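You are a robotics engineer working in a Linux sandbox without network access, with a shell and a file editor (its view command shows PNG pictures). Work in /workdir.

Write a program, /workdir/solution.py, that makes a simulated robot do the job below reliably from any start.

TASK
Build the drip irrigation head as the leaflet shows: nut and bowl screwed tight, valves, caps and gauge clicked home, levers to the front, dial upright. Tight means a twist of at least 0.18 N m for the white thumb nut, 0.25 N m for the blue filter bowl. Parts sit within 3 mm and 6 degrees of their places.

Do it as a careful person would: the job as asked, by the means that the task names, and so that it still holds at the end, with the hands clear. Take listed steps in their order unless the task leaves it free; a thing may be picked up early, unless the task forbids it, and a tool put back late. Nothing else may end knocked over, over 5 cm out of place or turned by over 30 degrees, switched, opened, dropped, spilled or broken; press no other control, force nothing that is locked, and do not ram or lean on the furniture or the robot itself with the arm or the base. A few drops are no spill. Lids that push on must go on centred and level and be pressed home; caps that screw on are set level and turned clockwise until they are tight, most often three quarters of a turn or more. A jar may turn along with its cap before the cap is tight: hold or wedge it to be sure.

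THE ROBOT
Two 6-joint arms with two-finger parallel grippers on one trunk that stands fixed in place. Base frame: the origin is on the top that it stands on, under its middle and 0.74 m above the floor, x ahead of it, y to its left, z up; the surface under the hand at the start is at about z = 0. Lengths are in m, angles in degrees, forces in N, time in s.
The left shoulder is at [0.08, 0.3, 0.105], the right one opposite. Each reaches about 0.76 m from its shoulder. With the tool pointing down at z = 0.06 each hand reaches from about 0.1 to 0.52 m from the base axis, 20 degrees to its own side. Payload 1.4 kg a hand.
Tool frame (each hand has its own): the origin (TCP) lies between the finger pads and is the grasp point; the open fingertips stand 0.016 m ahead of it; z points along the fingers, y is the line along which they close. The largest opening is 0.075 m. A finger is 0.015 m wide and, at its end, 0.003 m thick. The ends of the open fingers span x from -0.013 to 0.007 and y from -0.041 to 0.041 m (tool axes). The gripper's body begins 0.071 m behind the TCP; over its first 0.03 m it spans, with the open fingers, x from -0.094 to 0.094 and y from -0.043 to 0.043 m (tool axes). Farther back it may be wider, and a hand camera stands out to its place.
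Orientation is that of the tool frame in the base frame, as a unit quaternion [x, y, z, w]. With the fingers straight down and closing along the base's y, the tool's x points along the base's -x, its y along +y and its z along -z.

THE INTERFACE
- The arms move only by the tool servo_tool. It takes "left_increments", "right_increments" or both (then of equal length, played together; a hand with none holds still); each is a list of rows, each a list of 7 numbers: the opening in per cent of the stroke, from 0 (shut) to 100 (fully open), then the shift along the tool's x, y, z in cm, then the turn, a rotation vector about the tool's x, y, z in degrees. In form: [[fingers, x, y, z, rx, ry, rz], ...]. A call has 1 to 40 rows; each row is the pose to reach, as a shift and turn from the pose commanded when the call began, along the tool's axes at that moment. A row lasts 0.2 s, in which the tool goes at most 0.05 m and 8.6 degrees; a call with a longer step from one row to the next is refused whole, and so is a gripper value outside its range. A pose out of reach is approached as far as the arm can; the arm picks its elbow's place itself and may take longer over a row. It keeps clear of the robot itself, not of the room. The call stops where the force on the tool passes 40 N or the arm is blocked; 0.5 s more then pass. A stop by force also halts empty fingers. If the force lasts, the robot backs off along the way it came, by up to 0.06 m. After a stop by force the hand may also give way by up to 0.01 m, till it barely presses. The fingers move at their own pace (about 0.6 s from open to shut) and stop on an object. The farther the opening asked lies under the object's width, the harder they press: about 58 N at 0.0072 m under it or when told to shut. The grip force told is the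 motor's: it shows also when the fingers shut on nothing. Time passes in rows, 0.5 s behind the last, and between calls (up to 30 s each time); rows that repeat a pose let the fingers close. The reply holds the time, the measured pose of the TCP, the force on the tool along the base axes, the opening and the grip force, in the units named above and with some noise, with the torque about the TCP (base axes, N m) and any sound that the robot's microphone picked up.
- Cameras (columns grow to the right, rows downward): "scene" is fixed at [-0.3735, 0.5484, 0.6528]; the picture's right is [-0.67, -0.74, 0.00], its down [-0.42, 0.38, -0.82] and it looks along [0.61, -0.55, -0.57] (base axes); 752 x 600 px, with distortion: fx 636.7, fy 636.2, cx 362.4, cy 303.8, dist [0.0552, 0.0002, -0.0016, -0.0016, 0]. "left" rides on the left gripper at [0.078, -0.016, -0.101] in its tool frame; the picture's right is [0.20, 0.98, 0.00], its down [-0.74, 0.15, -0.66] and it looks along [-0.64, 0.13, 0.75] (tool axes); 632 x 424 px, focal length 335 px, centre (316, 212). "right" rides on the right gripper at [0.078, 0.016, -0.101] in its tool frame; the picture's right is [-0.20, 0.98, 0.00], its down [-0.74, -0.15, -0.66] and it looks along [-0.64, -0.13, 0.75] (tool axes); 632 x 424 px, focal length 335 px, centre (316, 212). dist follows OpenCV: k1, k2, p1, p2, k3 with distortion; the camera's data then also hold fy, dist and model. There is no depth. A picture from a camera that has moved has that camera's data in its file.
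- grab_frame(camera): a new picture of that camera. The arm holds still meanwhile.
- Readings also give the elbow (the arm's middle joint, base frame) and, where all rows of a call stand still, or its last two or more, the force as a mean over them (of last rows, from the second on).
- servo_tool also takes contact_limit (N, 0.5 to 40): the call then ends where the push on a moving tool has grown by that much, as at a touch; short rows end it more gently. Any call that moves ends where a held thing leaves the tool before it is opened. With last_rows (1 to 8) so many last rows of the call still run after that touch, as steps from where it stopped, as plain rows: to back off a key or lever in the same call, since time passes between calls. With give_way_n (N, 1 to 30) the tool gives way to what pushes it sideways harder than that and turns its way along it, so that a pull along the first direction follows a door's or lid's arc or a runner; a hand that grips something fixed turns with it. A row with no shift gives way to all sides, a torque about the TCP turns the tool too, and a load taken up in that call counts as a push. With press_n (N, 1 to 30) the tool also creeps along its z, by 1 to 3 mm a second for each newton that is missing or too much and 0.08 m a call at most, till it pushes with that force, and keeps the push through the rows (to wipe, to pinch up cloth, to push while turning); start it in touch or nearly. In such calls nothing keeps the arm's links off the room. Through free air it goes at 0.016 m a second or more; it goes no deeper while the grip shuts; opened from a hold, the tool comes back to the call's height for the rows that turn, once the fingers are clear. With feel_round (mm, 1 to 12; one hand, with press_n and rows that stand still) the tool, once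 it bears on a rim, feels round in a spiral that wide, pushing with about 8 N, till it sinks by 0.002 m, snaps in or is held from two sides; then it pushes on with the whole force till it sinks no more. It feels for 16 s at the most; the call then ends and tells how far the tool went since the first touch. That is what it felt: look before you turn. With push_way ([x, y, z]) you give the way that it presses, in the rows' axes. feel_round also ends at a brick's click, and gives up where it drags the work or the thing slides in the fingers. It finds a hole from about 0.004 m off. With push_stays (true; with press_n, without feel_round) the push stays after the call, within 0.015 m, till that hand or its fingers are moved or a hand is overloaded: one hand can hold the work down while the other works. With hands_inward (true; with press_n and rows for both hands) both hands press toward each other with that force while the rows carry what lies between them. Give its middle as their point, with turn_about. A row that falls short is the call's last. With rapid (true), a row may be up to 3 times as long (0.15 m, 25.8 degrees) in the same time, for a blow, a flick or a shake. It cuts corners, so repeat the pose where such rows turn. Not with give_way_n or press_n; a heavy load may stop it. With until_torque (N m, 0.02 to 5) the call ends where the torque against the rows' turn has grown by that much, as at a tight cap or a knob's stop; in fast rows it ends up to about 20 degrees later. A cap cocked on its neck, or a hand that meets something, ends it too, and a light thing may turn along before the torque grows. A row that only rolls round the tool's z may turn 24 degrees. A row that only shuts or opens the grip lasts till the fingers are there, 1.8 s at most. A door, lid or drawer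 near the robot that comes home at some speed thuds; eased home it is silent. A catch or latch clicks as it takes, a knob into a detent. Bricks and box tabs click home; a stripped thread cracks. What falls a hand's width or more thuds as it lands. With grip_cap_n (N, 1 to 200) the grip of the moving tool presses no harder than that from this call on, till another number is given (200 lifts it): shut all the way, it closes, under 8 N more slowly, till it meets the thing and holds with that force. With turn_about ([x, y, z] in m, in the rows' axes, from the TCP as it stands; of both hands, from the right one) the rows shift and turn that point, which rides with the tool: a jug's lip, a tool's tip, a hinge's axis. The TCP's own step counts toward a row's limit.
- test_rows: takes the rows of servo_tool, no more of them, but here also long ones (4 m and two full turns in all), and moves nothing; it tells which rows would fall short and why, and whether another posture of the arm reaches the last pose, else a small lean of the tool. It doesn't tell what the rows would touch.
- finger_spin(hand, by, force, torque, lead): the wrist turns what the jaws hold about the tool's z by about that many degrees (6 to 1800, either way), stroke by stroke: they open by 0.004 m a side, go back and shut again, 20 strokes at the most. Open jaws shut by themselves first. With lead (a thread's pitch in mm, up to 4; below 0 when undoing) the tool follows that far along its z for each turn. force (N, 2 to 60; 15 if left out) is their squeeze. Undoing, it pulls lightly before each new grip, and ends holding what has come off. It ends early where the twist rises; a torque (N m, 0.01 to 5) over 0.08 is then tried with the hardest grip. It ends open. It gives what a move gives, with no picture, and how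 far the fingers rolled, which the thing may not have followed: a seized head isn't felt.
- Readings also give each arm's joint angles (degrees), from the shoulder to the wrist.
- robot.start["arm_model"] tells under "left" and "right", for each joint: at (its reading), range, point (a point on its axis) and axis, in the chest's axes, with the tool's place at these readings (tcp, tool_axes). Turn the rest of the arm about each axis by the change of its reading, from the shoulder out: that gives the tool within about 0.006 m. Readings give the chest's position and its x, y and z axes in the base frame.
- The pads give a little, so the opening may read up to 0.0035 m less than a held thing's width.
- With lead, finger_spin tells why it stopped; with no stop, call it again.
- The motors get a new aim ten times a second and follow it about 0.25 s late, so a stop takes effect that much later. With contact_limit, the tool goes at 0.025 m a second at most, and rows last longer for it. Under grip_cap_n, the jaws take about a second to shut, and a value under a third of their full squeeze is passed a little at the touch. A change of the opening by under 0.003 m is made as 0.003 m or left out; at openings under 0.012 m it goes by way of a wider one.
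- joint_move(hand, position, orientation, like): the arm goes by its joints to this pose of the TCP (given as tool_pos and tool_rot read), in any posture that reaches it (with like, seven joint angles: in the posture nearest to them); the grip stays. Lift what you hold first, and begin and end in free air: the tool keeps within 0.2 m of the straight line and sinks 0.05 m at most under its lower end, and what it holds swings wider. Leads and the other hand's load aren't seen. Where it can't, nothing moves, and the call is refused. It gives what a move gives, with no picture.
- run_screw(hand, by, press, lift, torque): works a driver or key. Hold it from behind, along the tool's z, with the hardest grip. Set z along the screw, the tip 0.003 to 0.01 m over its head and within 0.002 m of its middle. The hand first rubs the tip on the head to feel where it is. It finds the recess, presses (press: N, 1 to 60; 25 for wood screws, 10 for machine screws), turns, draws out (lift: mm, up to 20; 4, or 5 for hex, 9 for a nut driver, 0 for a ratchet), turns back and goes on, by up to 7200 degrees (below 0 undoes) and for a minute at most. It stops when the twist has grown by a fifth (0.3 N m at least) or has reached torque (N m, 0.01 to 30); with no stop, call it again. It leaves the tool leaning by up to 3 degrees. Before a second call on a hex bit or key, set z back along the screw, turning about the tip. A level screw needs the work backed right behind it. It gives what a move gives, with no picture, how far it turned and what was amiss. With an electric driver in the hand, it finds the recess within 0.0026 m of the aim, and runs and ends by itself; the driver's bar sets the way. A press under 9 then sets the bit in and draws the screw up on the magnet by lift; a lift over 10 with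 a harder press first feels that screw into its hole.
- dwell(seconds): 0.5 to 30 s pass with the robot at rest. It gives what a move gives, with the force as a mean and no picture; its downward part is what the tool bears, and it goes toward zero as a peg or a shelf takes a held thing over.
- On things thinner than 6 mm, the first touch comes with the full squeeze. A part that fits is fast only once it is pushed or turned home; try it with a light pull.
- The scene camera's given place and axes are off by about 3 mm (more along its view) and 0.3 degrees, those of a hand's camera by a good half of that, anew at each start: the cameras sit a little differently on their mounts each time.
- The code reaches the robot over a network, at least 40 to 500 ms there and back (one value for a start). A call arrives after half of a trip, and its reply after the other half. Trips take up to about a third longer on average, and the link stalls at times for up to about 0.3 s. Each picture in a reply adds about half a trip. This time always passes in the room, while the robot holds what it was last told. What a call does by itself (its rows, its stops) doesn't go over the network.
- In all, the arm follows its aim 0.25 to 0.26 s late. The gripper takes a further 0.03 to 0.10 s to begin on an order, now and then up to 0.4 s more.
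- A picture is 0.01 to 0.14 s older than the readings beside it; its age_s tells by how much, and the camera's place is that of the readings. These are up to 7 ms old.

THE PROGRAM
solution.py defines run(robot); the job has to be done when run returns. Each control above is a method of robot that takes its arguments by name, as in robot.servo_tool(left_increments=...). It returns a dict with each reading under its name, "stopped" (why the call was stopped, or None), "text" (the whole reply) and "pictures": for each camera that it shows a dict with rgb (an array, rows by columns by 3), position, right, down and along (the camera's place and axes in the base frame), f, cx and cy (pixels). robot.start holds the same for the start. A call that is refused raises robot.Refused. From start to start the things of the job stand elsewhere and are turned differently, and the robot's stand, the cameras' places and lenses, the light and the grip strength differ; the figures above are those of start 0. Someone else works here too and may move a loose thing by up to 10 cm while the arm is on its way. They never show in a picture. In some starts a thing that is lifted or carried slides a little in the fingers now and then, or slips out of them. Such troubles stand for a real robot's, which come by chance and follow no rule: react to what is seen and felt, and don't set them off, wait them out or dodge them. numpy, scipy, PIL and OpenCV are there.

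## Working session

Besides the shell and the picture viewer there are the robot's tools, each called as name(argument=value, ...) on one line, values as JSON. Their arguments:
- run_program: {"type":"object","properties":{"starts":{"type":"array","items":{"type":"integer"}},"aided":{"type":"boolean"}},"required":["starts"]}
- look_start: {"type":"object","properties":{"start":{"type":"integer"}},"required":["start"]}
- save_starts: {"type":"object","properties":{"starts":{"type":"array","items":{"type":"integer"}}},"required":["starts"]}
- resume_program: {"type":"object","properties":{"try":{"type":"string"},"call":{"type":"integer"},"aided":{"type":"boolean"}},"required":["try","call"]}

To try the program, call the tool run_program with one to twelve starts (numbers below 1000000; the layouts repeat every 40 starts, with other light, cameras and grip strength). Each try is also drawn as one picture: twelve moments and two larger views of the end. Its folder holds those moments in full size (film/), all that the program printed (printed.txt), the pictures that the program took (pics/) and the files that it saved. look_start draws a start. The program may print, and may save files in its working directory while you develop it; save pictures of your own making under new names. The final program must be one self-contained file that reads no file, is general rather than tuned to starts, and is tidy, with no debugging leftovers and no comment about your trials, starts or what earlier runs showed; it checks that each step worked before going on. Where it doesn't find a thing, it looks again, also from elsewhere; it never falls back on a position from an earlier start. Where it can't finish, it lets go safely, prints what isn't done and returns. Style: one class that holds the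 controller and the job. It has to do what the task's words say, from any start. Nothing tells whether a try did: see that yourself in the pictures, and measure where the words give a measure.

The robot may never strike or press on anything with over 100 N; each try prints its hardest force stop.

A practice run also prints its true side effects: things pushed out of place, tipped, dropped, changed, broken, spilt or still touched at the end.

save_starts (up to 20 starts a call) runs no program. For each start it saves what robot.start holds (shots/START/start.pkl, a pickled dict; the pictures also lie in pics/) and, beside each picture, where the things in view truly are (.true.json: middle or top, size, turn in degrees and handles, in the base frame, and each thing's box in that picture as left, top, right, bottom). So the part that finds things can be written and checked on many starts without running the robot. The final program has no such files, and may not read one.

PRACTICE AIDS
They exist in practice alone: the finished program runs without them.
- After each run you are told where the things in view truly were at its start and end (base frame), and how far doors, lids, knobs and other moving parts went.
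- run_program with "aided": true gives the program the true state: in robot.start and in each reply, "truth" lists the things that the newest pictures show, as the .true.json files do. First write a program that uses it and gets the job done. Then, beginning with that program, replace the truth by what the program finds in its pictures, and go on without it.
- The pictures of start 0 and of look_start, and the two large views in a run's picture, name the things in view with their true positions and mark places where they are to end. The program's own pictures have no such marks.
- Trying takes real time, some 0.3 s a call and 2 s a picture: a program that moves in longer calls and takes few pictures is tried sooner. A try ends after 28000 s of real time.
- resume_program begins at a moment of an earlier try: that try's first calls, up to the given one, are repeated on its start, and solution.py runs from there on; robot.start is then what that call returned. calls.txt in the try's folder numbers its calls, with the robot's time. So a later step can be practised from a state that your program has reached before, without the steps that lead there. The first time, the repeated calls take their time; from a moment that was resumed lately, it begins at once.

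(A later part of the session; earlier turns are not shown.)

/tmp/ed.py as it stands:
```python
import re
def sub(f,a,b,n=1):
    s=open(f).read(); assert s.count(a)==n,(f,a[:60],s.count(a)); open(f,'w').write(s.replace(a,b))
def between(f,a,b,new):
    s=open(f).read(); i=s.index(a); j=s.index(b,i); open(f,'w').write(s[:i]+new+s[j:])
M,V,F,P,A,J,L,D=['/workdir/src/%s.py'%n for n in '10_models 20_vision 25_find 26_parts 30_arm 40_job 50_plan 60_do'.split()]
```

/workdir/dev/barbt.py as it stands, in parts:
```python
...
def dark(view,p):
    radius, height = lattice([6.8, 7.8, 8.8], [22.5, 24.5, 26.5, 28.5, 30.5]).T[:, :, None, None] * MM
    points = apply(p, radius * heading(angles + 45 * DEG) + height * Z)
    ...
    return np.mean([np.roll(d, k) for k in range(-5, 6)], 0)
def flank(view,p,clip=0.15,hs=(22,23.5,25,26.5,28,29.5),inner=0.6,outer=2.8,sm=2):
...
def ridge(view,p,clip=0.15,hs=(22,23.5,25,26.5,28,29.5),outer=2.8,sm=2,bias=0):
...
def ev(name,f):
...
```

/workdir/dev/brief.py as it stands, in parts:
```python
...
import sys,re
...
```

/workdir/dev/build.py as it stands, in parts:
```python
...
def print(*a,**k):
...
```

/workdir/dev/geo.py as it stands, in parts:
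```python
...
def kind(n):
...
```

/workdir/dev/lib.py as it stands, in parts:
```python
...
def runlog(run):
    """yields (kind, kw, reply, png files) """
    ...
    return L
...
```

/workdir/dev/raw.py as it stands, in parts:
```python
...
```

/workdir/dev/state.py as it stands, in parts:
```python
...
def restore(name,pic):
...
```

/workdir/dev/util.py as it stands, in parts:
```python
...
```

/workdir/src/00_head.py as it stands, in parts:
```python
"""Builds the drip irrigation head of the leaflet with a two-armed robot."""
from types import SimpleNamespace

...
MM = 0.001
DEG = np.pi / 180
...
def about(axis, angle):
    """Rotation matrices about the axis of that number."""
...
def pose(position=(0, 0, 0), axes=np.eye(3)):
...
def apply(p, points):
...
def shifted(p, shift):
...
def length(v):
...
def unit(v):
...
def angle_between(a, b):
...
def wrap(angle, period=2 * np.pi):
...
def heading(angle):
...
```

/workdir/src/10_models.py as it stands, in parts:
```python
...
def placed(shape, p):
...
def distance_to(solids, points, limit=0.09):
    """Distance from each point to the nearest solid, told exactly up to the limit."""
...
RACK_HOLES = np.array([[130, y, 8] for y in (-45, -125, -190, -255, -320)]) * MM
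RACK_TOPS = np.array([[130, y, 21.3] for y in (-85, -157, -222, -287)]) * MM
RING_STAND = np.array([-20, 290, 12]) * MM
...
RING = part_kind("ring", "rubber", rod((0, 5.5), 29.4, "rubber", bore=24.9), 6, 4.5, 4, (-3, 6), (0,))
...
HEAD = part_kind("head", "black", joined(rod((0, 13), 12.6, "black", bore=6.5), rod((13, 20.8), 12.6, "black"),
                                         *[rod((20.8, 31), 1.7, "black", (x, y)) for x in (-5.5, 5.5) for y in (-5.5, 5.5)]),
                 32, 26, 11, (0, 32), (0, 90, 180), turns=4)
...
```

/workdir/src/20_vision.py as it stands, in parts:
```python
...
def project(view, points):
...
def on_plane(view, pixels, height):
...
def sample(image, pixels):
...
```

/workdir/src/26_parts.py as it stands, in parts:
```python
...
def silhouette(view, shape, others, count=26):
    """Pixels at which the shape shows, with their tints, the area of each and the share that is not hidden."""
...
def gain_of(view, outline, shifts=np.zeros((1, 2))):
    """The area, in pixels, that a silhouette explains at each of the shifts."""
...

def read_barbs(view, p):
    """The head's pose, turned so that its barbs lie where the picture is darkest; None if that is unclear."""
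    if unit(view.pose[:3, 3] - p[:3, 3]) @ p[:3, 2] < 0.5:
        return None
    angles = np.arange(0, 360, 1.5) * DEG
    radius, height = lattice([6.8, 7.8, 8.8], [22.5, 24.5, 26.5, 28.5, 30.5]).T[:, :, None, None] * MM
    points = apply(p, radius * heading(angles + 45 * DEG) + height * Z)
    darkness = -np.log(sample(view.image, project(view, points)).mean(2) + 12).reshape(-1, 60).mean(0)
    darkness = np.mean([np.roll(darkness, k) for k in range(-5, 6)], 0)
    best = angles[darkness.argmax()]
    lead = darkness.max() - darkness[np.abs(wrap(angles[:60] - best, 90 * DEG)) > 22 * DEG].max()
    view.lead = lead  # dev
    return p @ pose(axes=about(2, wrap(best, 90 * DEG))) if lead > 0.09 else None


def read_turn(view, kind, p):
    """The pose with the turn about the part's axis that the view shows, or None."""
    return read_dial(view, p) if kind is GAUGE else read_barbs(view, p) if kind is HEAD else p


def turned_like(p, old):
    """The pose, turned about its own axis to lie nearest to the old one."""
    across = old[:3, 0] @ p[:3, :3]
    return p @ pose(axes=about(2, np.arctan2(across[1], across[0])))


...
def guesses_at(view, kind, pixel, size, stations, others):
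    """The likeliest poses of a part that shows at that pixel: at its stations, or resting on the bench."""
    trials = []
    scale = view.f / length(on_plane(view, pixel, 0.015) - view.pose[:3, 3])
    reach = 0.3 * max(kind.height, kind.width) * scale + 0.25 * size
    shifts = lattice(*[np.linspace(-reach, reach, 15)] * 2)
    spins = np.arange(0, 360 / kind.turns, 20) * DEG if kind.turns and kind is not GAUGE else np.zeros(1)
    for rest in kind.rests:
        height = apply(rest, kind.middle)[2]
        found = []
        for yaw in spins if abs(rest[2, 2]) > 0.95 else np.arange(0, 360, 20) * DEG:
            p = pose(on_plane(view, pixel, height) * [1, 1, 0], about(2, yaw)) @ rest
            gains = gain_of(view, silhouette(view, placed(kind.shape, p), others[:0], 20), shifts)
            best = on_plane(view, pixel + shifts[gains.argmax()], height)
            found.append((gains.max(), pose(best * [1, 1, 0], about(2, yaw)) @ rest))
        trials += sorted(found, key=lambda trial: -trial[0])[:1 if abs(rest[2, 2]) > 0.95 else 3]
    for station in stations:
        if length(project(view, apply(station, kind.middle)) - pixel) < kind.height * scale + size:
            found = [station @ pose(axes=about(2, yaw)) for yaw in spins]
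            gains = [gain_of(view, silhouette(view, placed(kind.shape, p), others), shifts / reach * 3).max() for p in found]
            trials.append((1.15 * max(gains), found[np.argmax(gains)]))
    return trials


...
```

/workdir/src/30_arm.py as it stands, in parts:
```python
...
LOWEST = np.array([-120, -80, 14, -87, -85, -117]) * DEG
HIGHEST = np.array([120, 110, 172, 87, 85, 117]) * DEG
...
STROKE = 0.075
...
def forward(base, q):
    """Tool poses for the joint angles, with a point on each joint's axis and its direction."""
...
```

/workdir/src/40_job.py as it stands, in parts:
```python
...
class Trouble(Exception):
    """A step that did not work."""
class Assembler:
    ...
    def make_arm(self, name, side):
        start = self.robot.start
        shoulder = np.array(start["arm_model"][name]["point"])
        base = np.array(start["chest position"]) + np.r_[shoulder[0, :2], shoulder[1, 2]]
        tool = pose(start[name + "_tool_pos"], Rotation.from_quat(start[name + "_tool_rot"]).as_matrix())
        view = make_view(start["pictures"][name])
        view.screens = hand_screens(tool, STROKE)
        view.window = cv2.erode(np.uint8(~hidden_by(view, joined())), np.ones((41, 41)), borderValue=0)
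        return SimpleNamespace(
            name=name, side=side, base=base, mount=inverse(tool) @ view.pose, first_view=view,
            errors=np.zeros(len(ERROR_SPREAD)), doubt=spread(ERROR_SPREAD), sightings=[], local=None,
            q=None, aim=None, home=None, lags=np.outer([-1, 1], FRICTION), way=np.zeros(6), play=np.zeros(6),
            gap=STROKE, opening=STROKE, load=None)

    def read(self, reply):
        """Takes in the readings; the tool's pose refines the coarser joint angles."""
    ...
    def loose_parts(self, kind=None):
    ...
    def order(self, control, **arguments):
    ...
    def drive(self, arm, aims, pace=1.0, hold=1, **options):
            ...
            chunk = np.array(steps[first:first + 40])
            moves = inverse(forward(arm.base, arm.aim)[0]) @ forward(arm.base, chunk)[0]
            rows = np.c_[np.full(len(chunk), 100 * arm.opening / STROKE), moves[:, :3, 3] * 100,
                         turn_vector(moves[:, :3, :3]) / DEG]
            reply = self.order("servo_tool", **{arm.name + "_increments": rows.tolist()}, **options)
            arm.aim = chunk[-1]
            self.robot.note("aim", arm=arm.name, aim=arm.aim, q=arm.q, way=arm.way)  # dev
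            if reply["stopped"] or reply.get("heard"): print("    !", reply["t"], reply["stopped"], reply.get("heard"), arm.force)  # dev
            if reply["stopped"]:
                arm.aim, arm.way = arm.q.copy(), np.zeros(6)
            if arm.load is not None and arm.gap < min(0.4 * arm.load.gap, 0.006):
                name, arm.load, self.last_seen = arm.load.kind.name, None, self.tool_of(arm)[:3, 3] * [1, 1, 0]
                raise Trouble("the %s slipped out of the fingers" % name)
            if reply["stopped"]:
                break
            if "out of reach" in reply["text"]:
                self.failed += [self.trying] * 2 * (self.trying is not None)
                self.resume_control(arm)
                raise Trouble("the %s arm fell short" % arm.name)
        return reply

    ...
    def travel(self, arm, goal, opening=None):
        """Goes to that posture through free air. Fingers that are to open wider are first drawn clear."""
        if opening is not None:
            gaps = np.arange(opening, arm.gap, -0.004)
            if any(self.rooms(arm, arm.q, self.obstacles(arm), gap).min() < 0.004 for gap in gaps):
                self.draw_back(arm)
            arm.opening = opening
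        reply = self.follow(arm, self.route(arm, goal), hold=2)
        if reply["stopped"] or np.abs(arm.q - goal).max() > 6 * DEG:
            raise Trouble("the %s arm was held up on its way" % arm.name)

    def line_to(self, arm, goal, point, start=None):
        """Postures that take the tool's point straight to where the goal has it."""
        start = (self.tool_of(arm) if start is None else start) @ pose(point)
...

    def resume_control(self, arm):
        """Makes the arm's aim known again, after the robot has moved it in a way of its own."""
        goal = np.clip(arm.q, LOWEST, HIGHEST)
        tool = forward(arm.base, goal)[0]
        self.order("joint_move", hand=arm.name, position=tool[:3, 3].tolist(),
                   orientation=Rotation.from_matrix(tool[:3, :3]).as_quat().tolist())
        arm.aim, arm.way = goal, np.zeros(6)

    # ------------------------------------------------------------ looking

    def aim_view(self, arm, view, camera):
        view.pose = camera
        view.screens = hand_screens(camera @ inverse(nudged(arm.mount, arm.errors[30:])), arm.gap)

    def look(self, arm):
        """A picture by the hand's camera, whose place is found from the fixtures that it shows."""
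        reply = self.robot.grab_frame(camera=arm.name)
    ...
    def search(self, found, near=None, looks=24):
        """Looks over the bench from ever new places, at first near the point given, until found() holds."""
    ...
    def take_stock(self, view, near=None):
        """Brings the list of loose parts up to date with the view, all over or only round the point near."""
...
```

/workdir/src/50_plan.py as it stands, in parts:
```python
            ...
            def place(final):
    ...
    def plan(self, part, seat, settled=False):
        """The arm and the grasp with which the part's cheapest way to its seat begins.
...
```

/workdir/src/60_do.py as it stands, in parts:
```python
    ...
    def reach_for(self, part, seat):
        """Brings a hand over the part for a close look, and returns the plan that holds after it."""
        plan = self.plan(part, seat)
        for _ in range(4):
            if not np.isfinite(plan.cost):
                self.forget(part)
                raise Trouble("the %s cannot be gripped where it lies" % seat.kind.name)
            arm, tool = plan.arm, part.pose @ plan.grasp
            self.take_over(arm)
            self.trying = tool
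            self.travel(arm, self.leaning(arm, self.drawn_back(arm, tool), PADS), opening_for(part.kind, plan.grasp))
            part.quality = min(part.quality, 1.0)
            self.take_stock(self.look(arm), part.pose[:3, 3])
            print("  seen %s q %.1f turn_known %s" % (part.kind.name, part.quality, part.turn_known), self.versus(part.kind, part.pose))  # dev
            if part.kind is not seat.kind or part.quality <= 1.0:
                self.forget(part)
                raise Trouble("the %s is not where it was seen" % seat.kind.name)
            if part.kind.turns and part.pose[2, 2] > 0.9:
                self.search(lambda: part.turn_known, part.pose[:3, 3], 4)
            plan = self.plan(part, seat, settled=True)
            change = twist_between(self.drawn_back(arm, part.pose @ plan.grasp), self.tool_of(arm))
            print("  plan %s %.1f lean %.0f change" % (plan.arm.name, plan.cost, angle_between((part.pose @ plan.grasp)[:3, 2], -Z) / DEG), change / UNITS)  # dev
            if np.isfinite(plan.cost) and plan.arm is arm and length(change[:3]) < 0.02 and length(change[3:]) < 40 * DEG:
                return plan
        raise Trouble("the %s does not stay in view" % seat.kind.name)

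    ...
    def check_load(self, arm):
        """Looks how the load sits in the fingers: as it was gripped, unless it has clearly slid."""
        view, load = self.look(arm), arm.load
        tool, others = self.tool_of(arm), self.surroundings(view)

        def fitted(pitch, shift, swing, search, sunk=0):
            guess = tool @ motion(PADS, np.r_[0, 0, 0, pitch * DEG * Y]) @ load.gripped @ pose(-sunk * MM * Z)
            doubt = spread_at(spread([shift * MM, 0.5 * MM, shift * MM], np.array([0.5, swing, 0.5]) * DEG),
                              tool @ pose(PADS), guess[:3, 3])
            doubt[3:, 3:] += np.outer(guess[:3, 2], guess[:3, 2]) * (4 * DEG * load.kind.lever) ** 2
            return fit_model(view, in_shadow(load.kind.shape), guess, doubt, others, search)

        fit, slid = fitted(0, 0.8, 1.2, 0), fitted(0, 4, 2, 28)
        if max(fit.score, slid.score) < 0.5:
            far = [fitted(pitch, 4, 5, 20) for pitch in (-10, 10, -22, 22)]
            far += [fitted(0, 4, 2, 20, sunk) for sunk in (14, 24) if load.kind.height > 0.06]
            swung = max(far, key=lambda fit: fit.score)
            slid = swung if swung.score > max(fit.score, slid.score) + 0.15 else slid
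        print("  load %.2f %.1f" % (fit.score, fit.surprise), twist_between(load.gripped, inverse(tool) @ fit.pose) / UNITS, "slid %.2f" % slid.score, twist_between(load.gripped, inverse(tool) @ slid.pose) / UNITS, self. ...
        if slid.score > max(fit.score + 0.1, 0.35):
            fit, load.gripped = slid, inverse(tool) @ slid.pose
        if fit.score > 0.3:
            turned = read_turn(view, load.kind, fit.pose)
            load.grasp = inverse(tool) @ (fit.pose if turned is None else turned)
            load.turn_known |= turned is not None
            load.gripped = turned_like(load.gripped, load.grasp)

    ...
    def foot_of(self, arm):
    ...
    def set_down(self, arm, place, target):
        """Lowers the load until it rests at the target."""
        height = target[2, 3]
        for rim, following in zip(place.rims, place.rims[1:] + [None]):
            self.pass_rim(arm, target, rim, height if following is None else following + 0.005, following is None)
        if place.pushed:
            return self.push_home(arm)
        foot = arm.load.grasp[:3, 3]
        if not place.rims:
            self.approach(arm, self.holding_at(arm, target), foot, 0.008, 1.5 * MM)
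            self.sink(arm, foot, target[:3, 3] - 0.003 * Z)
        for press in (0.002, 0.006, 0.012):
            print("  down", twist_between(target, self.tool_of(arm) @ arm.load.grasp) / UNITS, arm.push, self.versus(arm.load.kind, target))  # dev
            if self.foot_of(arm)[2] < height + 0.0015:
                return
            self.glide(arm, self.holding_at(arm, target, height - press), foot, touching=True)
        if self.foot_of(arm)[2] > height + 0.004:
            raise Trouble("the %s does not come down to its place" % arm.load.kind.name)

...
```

```bash
cd /workdir/dev; export OMP_NUM_THREADS=1; cat > /tmp/t1.py <<'EOF'
import sys; sys.path.insert(0,'/workdir/dev')
from lib import *
import re
for name in ('030_start103','030_start95','030_start84','030_start102'):
    L=runlog('/workdir/runs/'+name); k=0
    for i,(n,kw,r) in enumerate(L):
        if 'text' in r and 'out of reach' in r['text']:
            k+=1
            if k>3: continue
            t=r['text']; m=re.search(r'[^\n]*out of reach[^\n]*',t)
            a=L[i+1][1]
            print(name,r['t'],len(list(kw.values())[0]),m[0][:330]); print('    aim-q',((a['aim']-a['q'])/DEG).round(1),'q',(a['q']/DEG).round(),'next',L[i+2][0], str(L[i+2][2].get('text',''))[:0])
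EOF
python3 /tmp/t1.py
```

```text
030_start103 1296.5 17 right hand out of reach, approached as far as the arm can: row 15 (row 15: the arm would meet the robot's body; short by 0.015 m and 3.0 degrees)
    aim-q [-2.3 -1.1  2.4 -1.4  1.8  0.5] q [-28. -51. 153.  31. -24. -25.] next joint_move 
030_start103 1298.4 10 right hand out of reach, approached as far as the arm can: row 2 (row 2: the arm would meet the robot's body; short by 0.004 m and 0.0 degrees)
    aim-q [ -4.6  -2.5 -12.1  15.   -3.7  -3.8] q [-27. -50. 151.  33. -24. -25.] next joint_move 
030_start103 1307.3 10 right hand out of reach, approached as far as the arm can: row 1 (row 1: the arm would meet the robot's body; short by 0.004 m and 2.0 degrees)
    aim-q [  9.1  -0.2  12.8 -16.9  10.7   1.5] q [-26. -47. 151.  33. -18. -24.] next joint_move 
030_start95 131.8 9 left hand out of reach, approached as far as the arm can: row 4 (row 4: the arm would meet the robot's body; short by 0.004 m and 1.0 degrees)
    aim-q [ 0.8  1.5  3.5 -4.6  1.6  1.2] q [ 59. -35. 145.  57.   8.  38.] next joint_move 
030_start95 233.2 9 left hand out of reach, approached as far as the arm can: row 4 (row 4: the arm would meet the robot's body; short by 0.013 m and 3.0 degrees)
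    aim-q [ 0.3 -0.2  5.  -7.   1.   1.6] q [-44.  -6. 137.  73. -12.  21.] next joint_move 
030_start95 249.4 3 left hand out of reach, approached as far as the arm can: row 1 (row 1: the arm would meet the robot's body; short by 0.004 m and 1.0 degrees)
    aim-q [ 0.3 -0.1  0.7  0.9  0.5  0.5] q [  7. -30. 147.  61.   4. -28.] next joint_move 
030_start84 1131.2 32 right hand out of reach, approached as far as the arm can: row 29 (row 29: the arm would meet the other arm; short by 0.019 m and 7.0 degrees)
    aim-q [  0.9  15.6 -13.2   9.1   7.3  10.9] q [ 91.  31.  73.  75.  18. -66.] next joint_move 
030_start84 1133.3 12 right hand out of reach, approached as far as the arm can: row 2 (row 2: the arm would meet the other arm; short by 0.009 m and 0.0 degrees)
    aim-q [ 1.4 -2.8 -8.3  6.6  1.7  1.9] q [ 91.  31.  72.  75.  19. -66.] next joint_move 
030_start84 1135.1 11 right hand out of reach, approached as far as the arm can: row 1 (row 1: the arm would meet the other arm; short by 0.006 m and 1.0 degrees)
    aim-q [ 1.3 -2.6 -9.2  6.9  1.8  1.9] q [ 91.  31.  72.  75.  18. -66.] next joint_move 
030_start102 900.6 31 left hand out of reach, approached as far as the arm can: row 12 (row 12: the arm can't take that pose from this posture; short by 0.02 m and 3.0 degrees)
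    aim-q [31.1 72.5  0.7  4.1 20.1 31.2] q [-64. -42.  76.  56. -18. -30.] next joint_move 
```

```bash
cd /workdir; cat > /tmp/e3.py <<'EOF'
exec(open('/tmp/ed.py').read())
between(J,'''    def resume_control(self''','''    # ------------------------------------------------------------ looking''','''    def resume_control(self, arm, q):
        """Makes the aim of an arm that has fallen short known again, if the robot can take that posture by its joints."""
        goal = np.clip(q, LOWEST, HIGHEST)
        tool = forward(arm.base, goal)[0]
        with suppress(Trouble):
            self.order("joint_move", hand=arm.name, position=tool[:3, 3].tolist(),
                       orientation=Rotation.from_matrix(tool[:3, :3]).as_quat().tolist())
            arm.aim, arm.way, arm.astray = goal, np.zeros(6), False

''')
sub(J,'''                self.resume_control(arm)
''','''                self.resume_control(arm, arm.q)
''')
sub(J,'''            if reply["stopped"]:
                arm.aim, arm.way = arm.q.copy(), np.zeros(6)
''','''            short = "out of reach" in reply["text"]
            if reply["stopped"] or short:
                arm.aim, arm.way, arm.astray = arm.q.copy(), np.zeros(6), not reply["stopped"]
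''')
sub(J,'''            if "out of reach" in reply["text"]:
''','''            if short:
''')
sub(J,'''            raise Trouble("the %s arm was held up on its way" % arm.name)
''','''            raise Trouble("the %s arm was held up on its way" % arm.name)
        if arm.astray:
            self.resume_control(arm, goal)
''')
sub(J,'gap=STROKE, opening=STROKE, load=None)','astray=False, gap=STROKE, opening=STROKE, load=None)')
sub('/workdir/src/00_head.py','from types import','from contextlib import suppress\nfrom types import')
EOF
python3 /tmp/e3.py; cd dev; export OMP_NUM_THREADS=1; python3 ov.py /tmp/o.png 2 1 030_start100:621o,624o,627o,669o; cd ..; python3 dev/brief.py 030 100 'head#2' 40 | cut -c1-150 | head -40
```

```text
seen head q 3.8 turn_known True T[-65 -51 -4] y-52 t90 z 0
plan left 0.9 lean 5 change [0.9 2.7 -0.0 0.2 0.0 -5.6]
at grasp [0.6 0.9 -1.8 0.6 -0.1 -0.5] -0.9
load 0.75 0.8 [0.1 0.3 -0.3 0.1 0.1 -0] s0.8 T[-161 -109 -129] y-58 t90 z 0
to final [227.9 253.3 102] lean 5
load 0.75 0.8 [0.1 0.3 -0.3 -0.0 -0.0 0.0] s0.8 T[-162 -110 -122] y-58 t90 z 0
over rim 112 [-0.2 -0.2 17.1 -1.0 -4.1 0.2]
sunk 0 [-0.3 -0.6 5.5 -0.2 -1.1 -0.3] 7.2 T[-163 -110 -105] y-58 t90 z 0
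! 1154.8 None snap [1.6 0.5 20.5]
pushed 24 [1.6 0.5 20.5] [226.9 253.3 99.8] T[-162 -110 -103] y-58 t90 z 0
== head t 1161 cpu 33 wall 1584
seen head q 2.7 turn_known True T[1 1 -1] y-54 t0 z 0
plan left 1.1 lean 0 change [2.9 -1.9 5.2 -0.5 -1.0 -0.2]
at grasp [-0.3 0.6 0.1 0.2 0.2 -0.6] 0.5
load 0.72 1.3 [0.3 0.4 -0.1 0.4 0.5 -0.1] s0.7 T[1 -0 -0] y-89 t1 z 123
to final [227.7 201.3 102] lean 0
load 0.70 0.9 [0.4 0.3 -0.3 -0.2 0.1 0.1] s0.7 T[1 -1 -1] y-93 t4 z 117
over rim 112 [-0.2 0.1 16.7 -2.1 -4.0 -0.4]
sunk 0 [0.3 -0.1 4.8 -0.7 -0.8 -0.3] 8.1 T[1 0 4] y-92 t1 z 106
! 1204.8 None snap [-0.3 -2.3 18.4]
pushed 20 [-0.3 -2.3 18.4] [227.2 201.5 100.3] T[0 -0 -0] y-92 t1 z 100
== head t 1212 cpu 38 wall 1670
seen head q 3.2 turn_known False T[-0 1 1] y-58 t90 z 0
plan left 13.6 lean 1 change [1.5 2.9 -2.0 -0.4 -1.3 -0.5]
at grasp [1.2 -0.1 0.2 -0.0 0.0 -0.7] 0.7
load 0.77 1.7 [0.7 0.4 -0.9 0.1 0.3 -0.2] s0.8 T[1 -0 -1] y98 t90 z 25
to spare [125.9 50.8 12.6] lean 3
down [0.2 1.2 0.6 0.1 0.7 0.5] 5.5 T[1 1 0] y-128 t90 z 0
seen head q 3.7 turn_known True T[1 -1 -0] y-113 t89 z -3
plan left 9.0 lean 50 change [4.1 0.7 -4.9 0.9 0.8 -0.6]
at grasp [2.8 -0.1 0.1 0.1 -0.2 0.3] 0.2
load 0.80 1.8 [1.3 0.3 -0.1 0.0 -0.0 0.0] s0.9 T[-0 -0 -1] y82 t1 z 49
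to spare [357.6 187.7 21.3] lean 40
down [0.3 -2.2 2.8 -1.4 0.6 0.7] 4.2 T[1 -3 1] y85 t2 z 22
down [-0.1 -2.6 2.6 -1.4 0.6 0.6] 4.3 T[1 -3 1] y85 t2 z 22
down [0.3 -3.2 2.5 -1.7 0.4 0.6] 6.3 T[1 -4 1] y85 t2 z 22
seen head q 0.6 turn_known True T[2 -7 1] y85 t0 z 22
Trouble: the head is not where it was seen.
seen head q 1.0 turn_known False T[3 -17 25] y85 t0 z 22
Trouble: the head is not where it was seen.
```

View /tmp/o.png

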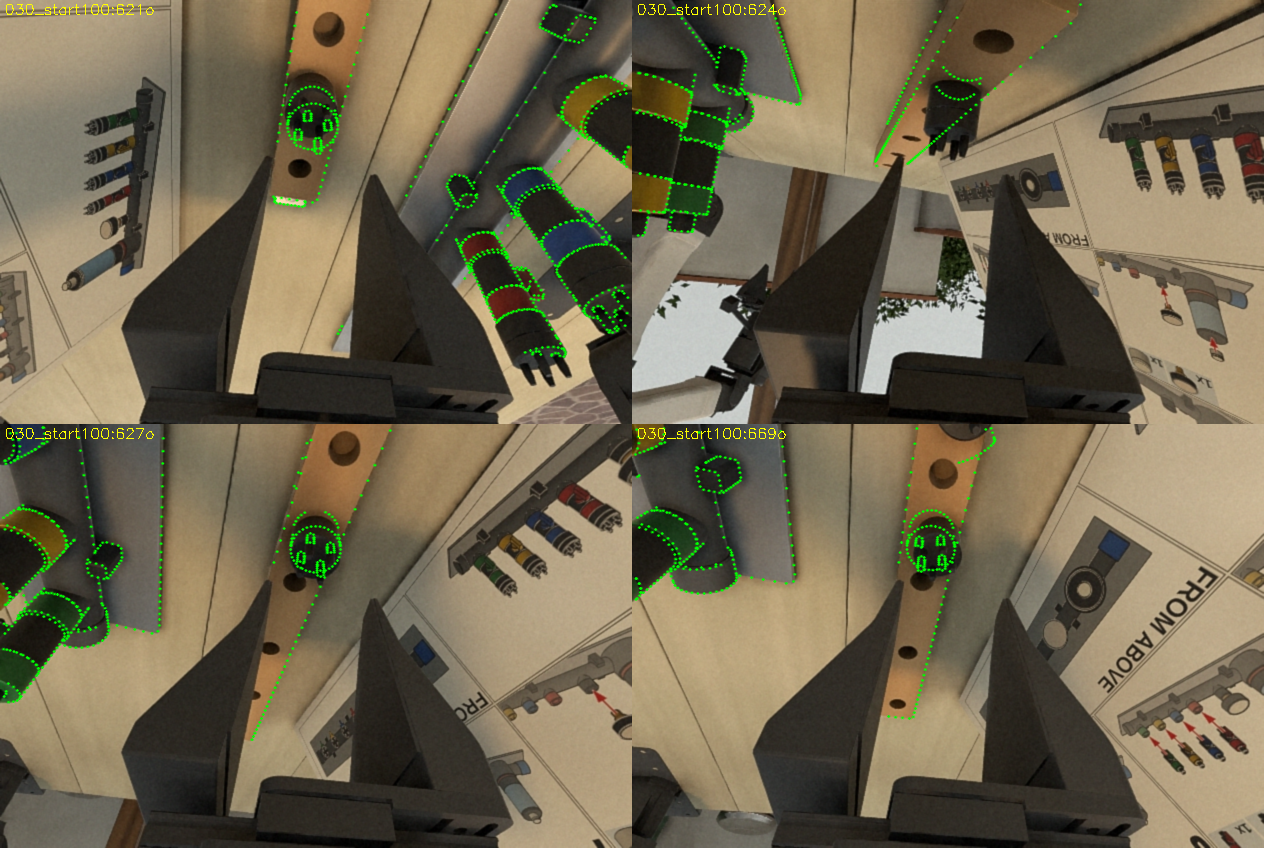

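```bash
cd /workdir; cat > /tmp/e3.py <<'EOF'
exec(open('/tmp/ed.py').read())
between(P,'''    for station in stations:
        if length(project(view, apply(station''','''    return trials''','''    shifts *= (3 if kind.racked or kind is RING else 0.009 * scale) / reach
    for station in stations:
        middle = apply(station, kind.middle)
        if length(project(view, middle) - pixel) < kind.height * scale + size:
            found = station @ pose(axes=about(2, spins))
            gains = np.array([gain_of(view, silhouette(view, placed(kind.shape, p), others), shifts) for p in found])
            spin, shift = np.unravel_index((gains * (1 - 0.002 * length(shifts))).argmax(), gains.shape)
            best = on_plane(view, project(view, middle) + shifts[shift], middle[2])
            trials.append((1.15 * gains[spin, shift], shifted(found[spin], best - middle)))
''')
sub(M,'[130, y, 21.3] for y in (-85','[130, y, 22] for y in (-85')
sub(D,'''            if self.foot_of(arm)[2] < height + 0.0015:''','''            if self.foot_of(arm)[2] < height + (0.0015 if place.rims else 0.0028):''')
EOF
python3 /tmp/e3.py; cd dev; export OMP_NUM_THREADS=1; cat > /tmp/t1.py <<'EOF'
import sys; sys.path.insert(0,'/workdir/dev')
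from state import *
for name,pic in [('030_start100',p) for p in (621,624,627,669)]:
    A,arm,v=restore(name,pic)
    if arm.load is not None: print(pic,'held'); continue
    for p in A.loose_parts(): p.quality=1.0
    A.parts=[p for p in A.parts if p.fitted or not (p.pose[2,3]<0.005 and abs(p.pose[0,3]-0.357)<0.02)]
    st=A.stations; A.stations=lambda k:st(k)+[pose([0.3576,0.1877,0.022])]
    v.tried=[]; A.take_stock(v)
    print(pic,[(p.kind.name,(p.pose[:3,3]/MM).round(1).tolist(),round(p.pose[2,2],2),round(p.quality,1),p.turn_known) for p in A.loose_parts()],[(round(f.score,2),round(f.cover,2)) for f,_ in v.tried])
EOF
python3 /tmp/t1.py; cat > /tmp/b2.py <<'EOF'
import sys; sys.path.insert(0,'/workdir/dev')
from barbt import *
ev('r+.2d',lambda v,p:ridge(v,p)+0.2*dark(v,p))
ev('r+.1d+.3f',lambda v,p:ridge(v,p)+0.1*dark(v,p)+0.3*flank(v,p))
ev('r+.2d+.5f',lambda v,p:ridge(v,p)+0.2*dark(v,p)+0.5*flank(v,p))
ev('r.08+.1d',lambda v,p:ridge(v,p,0.08)+0.1*dark(v,p))
ev('r sm4+.2d',lambda v,p:ridge(v,p,sm=4)+0.2*dark(v,p))
ev('r o3.2+.2d',lambda v,p:ridge(v,p,outer=3.2)+0.2*dark(v,p))
ev('r o2.4+.2d',lambda v,p:ridge(v,p,outer=2.4)+0.2*dark(v,p))
EOF
python3 /tmp/b2.py
```

```text
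621 [('head', [119.4, -43.2, 13.5], np.float64(0.0), 1.0, True), ('head', [359.7, 180.2, 22.2], np.float64(1.0), np.float64(3.7), True)] [(0.69, np.float64(0.75))]
624 [('head', [119.4, -43.2, 13.5], np.float64(0.0), 1.0, True), ('head', [358.8, 182.0, 12.6], np.float64(-0.0), 1.0, True), ('head', [359.0, 182.9, 22.7], np.float64(1.0), np.float64(4.2), False)] [(0.73, np.float64(0.68)), (0.15, np.float64(0.27))]
627 [('head', [119.4, -43.2, 13.5], np.float64(0.0), 1.0, True), ('head', [359.3, 181.2, 21.4], np.float64(1.0), np.float64(3.3), True)] [(0.64, np.float64(0.69)), (0.13, np.float64(0.09))]
669 [('head', [370.3, 159.2, 12.5], np.float64(0.01), 1.0, True), ('head', [361.3, 113.3, 21.7], np.float64(1.0), np.float64(2.3), True)] [(0.47, np.float64(0.55))]
r+.2d free n259 med 1.5 >4:70 >6:37 >12:10 | rack n31 med 3.0 >4:9 >6:5 >12:2 | held n186 med 1.5 >4:23 >6:16 >12:2 |  bad leads [0.13  0.103 0.085 0.07  0.069] lead pct [0.024 0.052 0.086]
r+.1d+.3f free n259 med 3.0 >4:83 >6:43 >12:4 | rack n31 med 3.0 >4:14 >6:7 >12:2 | held n186 med 1.5 >4:26 >6:16 >12:1 |  bad leads [0.112 0.108 0.099 0.097 0.095] lead pct [0.032 0.05  0.08 ]
r+.2d+.5f free n259 med 3.0 >4:67 >6:34 >12:4 | rack n31 med 3.0 >4:11 >6:5 >12:2 | held n186 med 1.5 >4:23 >6:16 >12:0 |  bad leads [0.146 0.123 0.12  0.098 0.097] lead pct [0.042 0.067 0.107]
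r.08+.1d free n259 med 1.5 >4:64 >6:31 >12:8 | rack n31 med 1.5 >4:9 >6:6 >12:2 | held n186 med 1.5 >4:22 >6:14 >12:1 |  bad leads [0.067 0.046 0.043 0.041 0.04 ] lead pct [0.013 0.027 0.043]
r sm4+.2d free n259 med 1.5 >4:37 >6:22 >12:4 | rack n31 med 1.5 >4:6 >6:1 >12:1 | held n186 med 1.5 >4:27 >6:15 >12:0 |  bad leads [0.138 0.07  0.063 0.062 0.058] lead pct [0.022 0.051 0.084]
r o3.2+.2d free n259 med 1.5 >4:77 >6:51 >12:11 | rack n31 med 1.5 >4:10 >6:6 >12:1 | held n186 med 1.5 >4:28 >6:18 >12:2 |  bad leads [0.133 0.082 0.079 0.077 0.076] lead pct [0.029 0.05  0.084]
r o2.4+.2d free n259 med 1.5 >4:41 >6:26 >12:15 | rack n31 med 1.5 >4:8 >6:3 >12:1 | held n186 med 1.5 >4:48 >6:33 >12:5 |  bad leads [0.12  0.088 0.079 0.075 0.074] lead pct [0.02  0.039 0.077]
```

```bash
cd /workdir/dev; export OMP_NUM_THREADS=1; cat > /tmp/b2.py <<'EOF'
import sys; sys.path.insert(0,'/workdir/dev')
from barbt import *
def rep(R):
    for thr in (0.03,0.04,0.05): m=R[:,1]>thr; print('     thr',thr,'kept %.2f'%m.mean(),'>6: %d >12: %d'%((R[m,0]>6).sum(),(R[m,0]>12).sum()),end='')
    print()
for nm,f in (('sm6',lambda v,p:ridge(v,p,sm=6)+0.2*dark(v,p)),('sm5 o2.6',lambda v,p:ridge(v,p,sm=5,outer=2.6)+0.2*dark(v,p)),('sm5 +f',lambda v,p:ridge(v,p,sm=5)+0.2*dark(v,p)+0.3*flank(v,p,sm=5)),
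  ('sm5 .1',lambda v,p:ridge(v,p,sm=5)+0.1*dark(v,p)),('sm5 0',lambda v,p:ridge(v,p,sm=5)),('sm5 c.08',lambda v,p:2*ridge(v,p,0.08,sm=5)+0.2*dark(v,p))):
    rep(ev(nm,f))
EOF
python3 /tmp/b2.py | cut -c1-230
```

```text
sm6 free n259 med 1.5 >4:29 >6:19 >12:2 | rack n31 med 1.5 >4:2 >6:1 >12:0 | held n186 med 1.5 >4:26 >6:11 >12:0 |  bad leads [0.082 0.057 0.054 0.053 0.052] lead pct [0.029 0.05  0.081]
     thr 0.03 kept 0.94 >6: 14 >12: 1     thr 0.04 kept 0.91 >6: 9 >12: 0     thr 0.05 kept 0.85 >6: 7 >12: 0
sm5 o2.6 free n259 med 1.5 >4:32 >6:23 >12:3 | rack n31 med 1.5 >4:4 >6:3 >12:0 | held n186 med 1.5 >4:34 >6:16 >12:0 |  bad leads [0.133 0.074 0.071 0.063 0.062] lead pct [0.024 0.045 0.078]
     thr 0.03 kept 0.92 >6: 19 >12: 1     thr 0.04 kept 0.88 >6: 14 >12: 0     thr 0.05 kept 0.80 >6: 8 >12: 0
sm5 +f free n259 med 1.5 >4:32 >6:18 >12:2 | rack n31 med 1.5 >4:4 >6:1 >12:0 | held n186 med 1.5 >4:27 >6:12 >12:0 |  bad leads [0.076 0.076 0.068 0.067 0.066] lead pct [0.037 0.06  0.095]
     thr 0.03 kept 0.96 >6: 16 >12: 1     thr 0.04 kept 0.94 >6: 13 >12: 1     thr 0.05 kept 0.90 >6: 11 >12: 0
sm5 .1 free n259 med 1.5 >4:32 >6:20 >12:1 | rack n31 med 1.5 >4:6 >6:2 >12:0 | held n186 med 1.5 >4:37 >6:16 >12:0 |  bad leads [0.068 0.06  0.051 0.05  0.05 ] lead pct [0.023 0.04  0.065]
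     thr 0.03 kept 0.92 >6: 18 >12: 0     thr 0.04 kept 0.85 >6: 12 >12: 0     thr 0.05 kept 0.72 >6: 5 >12: 0
sm5 0 free n259 med 1.5 >4:36 >6:17 >12:2 | rack n31 med 3.0 >4:12 >6:8 >12:1 | held n186 med 3.0 >4:72 >6:20 >12:2 |  bad leads [0.057 0.053 0.052 0.05  0.05 ] lead pct [0.014 0.025 0.046]
     thr 0.03 kept 0.78 >6: 23 >12: 0     thr 0.04 kept 0.64 >6: 11 >12: 0     thr 0.05 kept 0.43 >6: 3 >12: 0
sm5 c.08 free n259 med 1.5 >4:30 >6:19 >12:3 | rack n31 med 1.5 >4:3 >6:1 >12:0 | held n186 med 1.5 >4:31 >6:8 >12:0 |  bad leads [0.063 0.063 0.06  0.058 0.055] lead pct [0.029 0.051 0.082]
     thr 0.03 kept 0.95 >6: 16 >12: 1     thr 0.04 kept 0.91 >6: 9 >12: 1     thr 0.05 kept 0.86 >6: 6 >12: 0
```

```bash
cd /workdir; cat > /tmp/e3.py <<'EOF'
exec(open('/tmp/ed.py').read())
between(P,'def read_barbs(','def read_turn(','''def read_barbs(view, p):
    """The head's pose, turned so that its barbs lie on dark lines that stand out; None if that is unclear."""
    if unit(view.pose[:3, 3] - p[:3, 3]) @ p[:3, 2] < 0.5:
        return None
    angles = np.arange(0, 360, 1.5) * DEG
    barbs = apply(p, 0.0078 * heading(angles + 45 * DEG) + np.arange(22, 31, 1.5)[:, None, None] * MM * Z)
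    across = unit(np.cross(p[:3, 2], barbs - view.pose[:3, 3]))
    left, middle, right = (np.log(sample(view.image, project(view, barbs + k * MM * across)) + 12) for k in (-2.8, 0, 2.8))
    ridge = np.sqrt(((left - middle) * (right - middle)).mean(-1).clip(0, 0.15 ** 2))
    merit = (ridge - 0.2 * middle.mean(-1)).reshape(-1, 60).mean(0)
    merit = np.mean([np.roll(merit, k) for k in range(-6, 7)], 0)
    best = angles[merit.argmax()]
    lead = merit.max() - merit[np.abs(wrap(angles[:60] - best, 90 * DEG)) > 22 * DEG].max()
    view.lead = lead  # dev
    return p @ pose(axes=about(2, wrap(best, 90 * DEG))) if lead > 0.04 else None


''')
sub(P,'''def turned_like(p, old):
    """The pose, turned about its own axis to lie nearest to the old one."""
    across = old[:3, 0] @ p[:3, :3]
    return p @ pose(axes=about(2, np.arctan2(across[1], across[0])))''','''def turned_like(p, old, share=1.0):
    """The pose, turned about its own axis by that share of the way to the old one."""
    across = old[:3, 0] @ p[:3, :3]
    return p @ pose(axes=about(2, share * np.arctan2(across[1], across[0])))''')
sub(D,'''            turned = read_turn(view, load.kind, fit.pose)
''','''            turned = read_turn(view, load.kind, fit.pose)
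            if turned is not None and load.kind is HEAD and load.turn_known and turned[:3, 0] @ fit.pose[:3, 0] > 0.97:
                turned = turned_like(turned, fit.pose, 0.5)
''')
sub(D,'''        plan = self.plan(part, seat)
        for _ in range(4):''','''        plan, asked = self.plan(part, seat), False
        for _ in range(4):''')
sub(D,'''            if part.kind.turns and part.pose[2, 2] > 0.9:
                self.search(lambda: part.turn_known, part.pose[:3, 3], 4)''','''            if part.kind.turns and part.pose[2, 2] > 0.9 and not (part.turn_known or asked):
                self.search(lambda: part.turn_known, part.pose[:3, 3], 4)
                asked = True''')
sub(P,'''            found.append((gains.max(), pose(best * [1, 1, 0], about(2, yaw)) @ rest))
''','''            if distance_to(others, best[None])[0] > 0:
                found.append((gains.max(), pose(best * [1, 1, 0], about(2, yaw)) @ rest))
''')
EOF
python3 /tmp/e3.py; cd dev; export OMP_NUM_THREADS=1; cat > /tmp/b2.py <<'EOF'
import sys; sys.path.insert(0,'/workdir/dev')
from barbt import *
R=[]
for b in B:
    p=read_barbs(b['view'],b['pose']); R.append(np.nan if p is None else angle_between(p[:3,0],b['pose'][:3,0])/DEG)
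R=np.array(R); print(np.isnan(R).mean(),(R>4).sum(),(R>6.1).sum(),(R>12).sum())
EOF
python3 /tmp/b2.py; cd ..; python3 dev/raw.py 030_start107 603 640 0 | cut -c1-200 | head -40; python3 dev/brief.py 030 107 'nut' 60 | cut -c1-150 | head -50
```

```text
0.10714285714285714 41 3 0
603.9 servo_tool left 3 [68.  -0.1 -0.1 -0.   0.1  0.1 -0.3] [22.7, -8.7, 0.0, 107.8, 81.9, 89.9, 115.1] gap 51.3 [2.8, -1.0, 2.5]
    aim [ -22.2   -9.1  108.2   81.3   -0.1 -113.6] q [ -22.7   -8.7  107.8   81.9    0.1 -115.1]
606.1 servo_tool left 5 [0. 0. 0. 0. 0. 0. 0.] [22.6, -8.7, 0.0, 107.8, 81.8, 89.8, 115.1] gap 34.8 [1.4, -2.9, 1.5]
    aim [ -22.2   -9.1  108.2   81.3   -0.1 -113.6] q [ -22.6   -8.7  107.8   81.9    0.2 -115.1]
607.8 servo_tool left 5 [ 0.   0.   0.1  0.8 -1.5 -0.6  2.3] [22.6, -8.6, 0.0, 107.9, 81.7, 89.8, 114.3] gap 34.8 [0.3, -0.5, 6.3]
    aim [ -22.2   -7.5  108.7   80.9   -0.1 -111.3] q [ -22.6   -8.6  107.9   81.7    0.2 -114.3]
609.8 servo_tool left 7 [ 0.   0.2 -0.4 -0.6  1.1  0.4  3.1] [22.4, -8.4, 0.0, 107.6, 81.5, 89.8, 111.2] gap 34.8 [-2.9, 0.6, 1.0]
    aim [ -22.    -7.   107.1   80.8   -0.2 -108. ] q [ -22.4   -8.4  107.6   81.5    0.2 -111.2]
611.8 servo_tool left 7 [ 0. -0. -0. -0.  0. -0.  3.] [22.2, -7.8, 0.0, 107.2, 81.4, 89.8, 107.9] gap 34.8 [-3.0, 1.0, 2.2]
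    aim [ -21.8   -6.5  106.7   80.7   -0.2 -104.8] q [ -22.2   -7.8  107.2   81.4    0.2 -107.9]
613.6 servo_tool left 6 [ 0. -0. -0. -0.  0. -0.  3.] [22.1, -7.3, 0.0, 106.7, 81.4, 89.9, 104.6] gap 34.8 [-2.8, 1.2, 1.5]
    aim [ -21.7   -6.   106.2   80.7   -0.2 -101.7] q [ -22.1   -7.3  106.7   81.4    0.1 -104.6]
615.5 servo_tool left 6 [ 0.  0. -0. -0. -0.  0.  3.] [21.9, -6.6, 0.0, 106.1, 81.4, 89.8, 101.1] gap 34.8 [-4.3, 0.5, -0.1]
    aim [-21.6  -5.5 105.8  80.6  -0.2 -98.6] q [ -21.9   -6.6  106.1   81.4    0.2 -101.1]
617.3 servo_tool left 6 [ 0. -0. -0.  0. -0. -0.  3.] [21.8, -6.2, 0.0, 105.8, 81.3, 89.8, 98.2] gap 34.8 [-3.5, 2.5, 0.5]
    aim [-21.5  -5.  105.3  80.6  -0.2 -95.5] q [-21.8  -6.2 105.8  81.3   0.2 -98.2]
619.1 servo_tool left 6 [ 0. -0. -0.  0.  0. -0.  3.] [21.7, -5.7, 0.0, 105.3, 81.2, 89.8, 95.1] gap 34.8 [-4.5, 0.0, 1.2]
    aim [-21.4  -4.5 104.9  80.5  -0.2 -92.5] q [-21.7  -5.7 105.3  81.2   0.2 -95.1]
621.0 servo_tool left 6 [ 0. -0. -0.  0. -0. -0.  3.] [21.8, -5.3, 0.0, 104.9, 81.2, 89.9, 92.4] gap 34.8 [-2.4, 1.6, 2.1]
    aim [-21.4  -3.9 104.4  80.5  -0.2 -89.5] q [-21.8  -5.3 104.9  81.2   0.1 -92.4]
630.3 servo_tool left 40 [  0.    0.5   0.5  -0.1   0.9   0.1 129.3] [35.8, 4.8, 0.0, 94.4, 75.8, 88.6, -19.3] gap 0.0 [0.3, 0.9, 0.3]
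    aim [-36.4   4.1  96.3  80.2   0.6  24.8] q [-35.8   4.8  94.4  75.8   1.4  19.3]
632.1 servo_tool left 4 [68.  0.  0.  0.  0.  0.  0.] [35.7, 4.8, 0.0, 94.4, 75.8, 89.3, -19.5] gap 51.2 [0.7, 0.1, -0.4]
    aim [-35.8   4.8  94.4  75.8   1.4  19.3] q [-35.7   4.8  94.4  75.8   0.7  19.5]
638.2 servo_tool left 27 [  68.     2.8   -0.7   -0.3   -8.     3.8 -144.4] [22.7, -8.0, 0.0, 107.2, 82.3, 90.1, 111.4] gap 51.2 [3.0, -1.0, 2.4]
    aim [ -23.3   -8.7  107.9   82.4   -0.3 -112.7] q [ -22.7   -8.   107.2   82.3   -0.1 -111.4]
639.4 servo_tool left 3 [68.   0.2 -0.2 -0.   0.7  0.3  0.2] [23.1, -8.0, 0.0, 107.2, 82.3, 90.1, 112.1] gap 51.2 [3.2, -0.4, 1.2]
    aim [ -23.5   -8.7  107.9   81.6   -0.3 -112.7] q [ -23.1   -8.   107.2   82.3   -0.1 -112.1]
prepared 77.0 ['green valve', 'pack', 'head', 'blue valve', 'pack', 'head', 'gauge', 'cap', 'red valve', 'yellow valve', 'head', 'bowl', 'pack', 'nut'
== ring t 77 cpu 10 wall 84
look left score 0.38 n 152 reach 11 surprise 1.4 moved [-0 -0 -0 0 0 0]
seen ring q 3.7 turn_known True T[1 -2 -1] y-90 t0 z 12
plan left 0.4 lean 1 change [2.4 -2.5 1.4 3.7 -3.7 -0.1]
at grasp [-1.8 -0.2 0.8 -0.7 0.1 0.5] 7.5
load 0.70 2.3 [-0.8 0.3 1.6 -0.4 -1.2 -0.1] s0.7 T[0 0 0] y-90 t1 z 154
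to final [267.4 159.9 68] lean 3
down [-0.8 0.6 -0.5 0.2 0.1 -0.0] 4.2 T[-1 -0 -0] y-90 t0 z 68
ring 0.2 0.8 n 137 t25 high 121 z 65.1 T[1 -2 15] y-93 t25 z 48
ring pressed left True [0.5 1.9 3.1 -1.2 -1.7 0.1] [2.5 -4.3 4.2] T[-1 -0 -0] y-90 t0 z 50
ring 0.7 0.7 n 104 t1 high 118 z 51.7 T[-1 -0 -0] y-90 t0 z 50
== pack t 133 cpu 12 wall 136
seen pack q 4.0 turn_known True T[1 -0 -1] y113 t0 z 0
plan left 1.5 lean 15 change [-0.8 0.1 -2.4 -0.9 -0.1 0.3]
at grasp [0.8 -0.4 -0.5 0.1 0.3 -0.5] -1.2
load 0.76 1.8 [-0.4 0.6 0.4 -0.1 -1.4 0.0] s0.8 T[-1 -1 1] y112 t1 z 154
to final [267.4 159.9 72] lean 13
over rim 138 [-0.5 -0.7 68.8 -1.1 -1.4 0.3]
sunk 0 [-0.6 0.3 59.3 -0.1 -0.3 -0.3] 0.1 T[-1 1 60] y112 t1 z 132
load 0.85 1.6 [-0.3 0.6 0.3 -0.2 -1.1 0.1] s0.8 T[-1 -0 1] y112 t1 z 129
over rim 125 [-0.1 0.3 56.7 -1.1 -1.8 -0.5]
sunk 0 [0.2 0.3 40.9 -0.1 -0.4 -0.2] -0.2 T[-1 -0 42] y112 t1 z 114
down [0.2 0.3 40.9 -0.1 -0.4 -0.2] 1.7 T[-1 -0 42] y112 t1 z 114
down [0.3 0.4 0.0 -0.2 -0.6 -0.0] 2.4 T[-1 -0 1] y113 t0 z 73
inspect pack score 0.67 n 102 [-0.35 0.1 -0.5 0.4 -1.0 -0] T[-1 -0 -0] y113 t0 z 72
== pack t 174 cpu 13 wall 177
look left score 0.00 n 0 reach 6 surprise 0.0 moved [0 0 -0 0 0 0]
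seen pack q 4.3 turn_known True T[-0 0 -0] y-150 t0 z 0
plan left 1.7 lean 10 change [-0.6 4.2 1.5 0.1 -0.5 0.3]
at grasp [0.5 -0.1 -0.7 -0.0 -0.1 -0.2] 0.6
load 0.79 3.0 [0.4 0.6 1.3 -0.2 -2.5 0.0] s0.8 T[-2 -0 1] y-146 t0 z 149
to final [267.4 159.9 86] lean 8
over rim 138 [-0 -0.4 57.5 -0.8 -2.3 -0.1]
sunk 0 [-1.3 -0.1 44.6 -0.2 0.0 -0.2] -0.5 T[-1 -0 -14] y113 t0 z 72
load 0.76 2.3 [0.8 0.6 0.8 -0.1 -1.4 0.0] s0.8 T[-1 -1 1] y-146 t1 z 130
over rim 125 [0.4 -0.1 43.4 -1.8 -1.2 -0.3]
sunk 0 [0.7 0.0 25.9 -0.5 -0.2 0.0] -0.6 T[-1 -0 -14] y113 t0 z 72
down [0.7 0.0 25.9 -0.5 -0.2 0.0] 1.1 T[-1 -0 -14] y113 t0 z 72
down [0.9 0.3 0.2 -0.4 -0.5 0.2] 2.5 T[0 -0 1] y-145 t1 z 87
inspect pack score 0.70 n 77 [-0.39 0.4 0.4 -0.4 -1.0 -0] T[0 -0 -0] y-145 t0 z 86
== pack t 213 cpu 14 wall 217
look left score 0.00 n 0 reach 7 surprise 0.0 moved [-0 0 -0 0 0 0]
seen pack q 4.5 turn_known True T[-0 1 1] y33 t0 z 0
plan left 3.6 lean 20 change [1.1 7.8 3.3 0.5 -2.5 0.4]
at grasp [-2.1 0.2 -1.8 -0.3 0.3 -0.0] 0.5
Trouble: the fingers did not close on the pack (gap 0 mm).
look left score 0.00 n 0 reach 8 surprise 0.0 moved [-0 -0 0 0 0 0]
seen pack q 0.6 turn_known True T[-10 74 1] y37 t0 z 0
Trouble: the pack is not where it was seen.
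```

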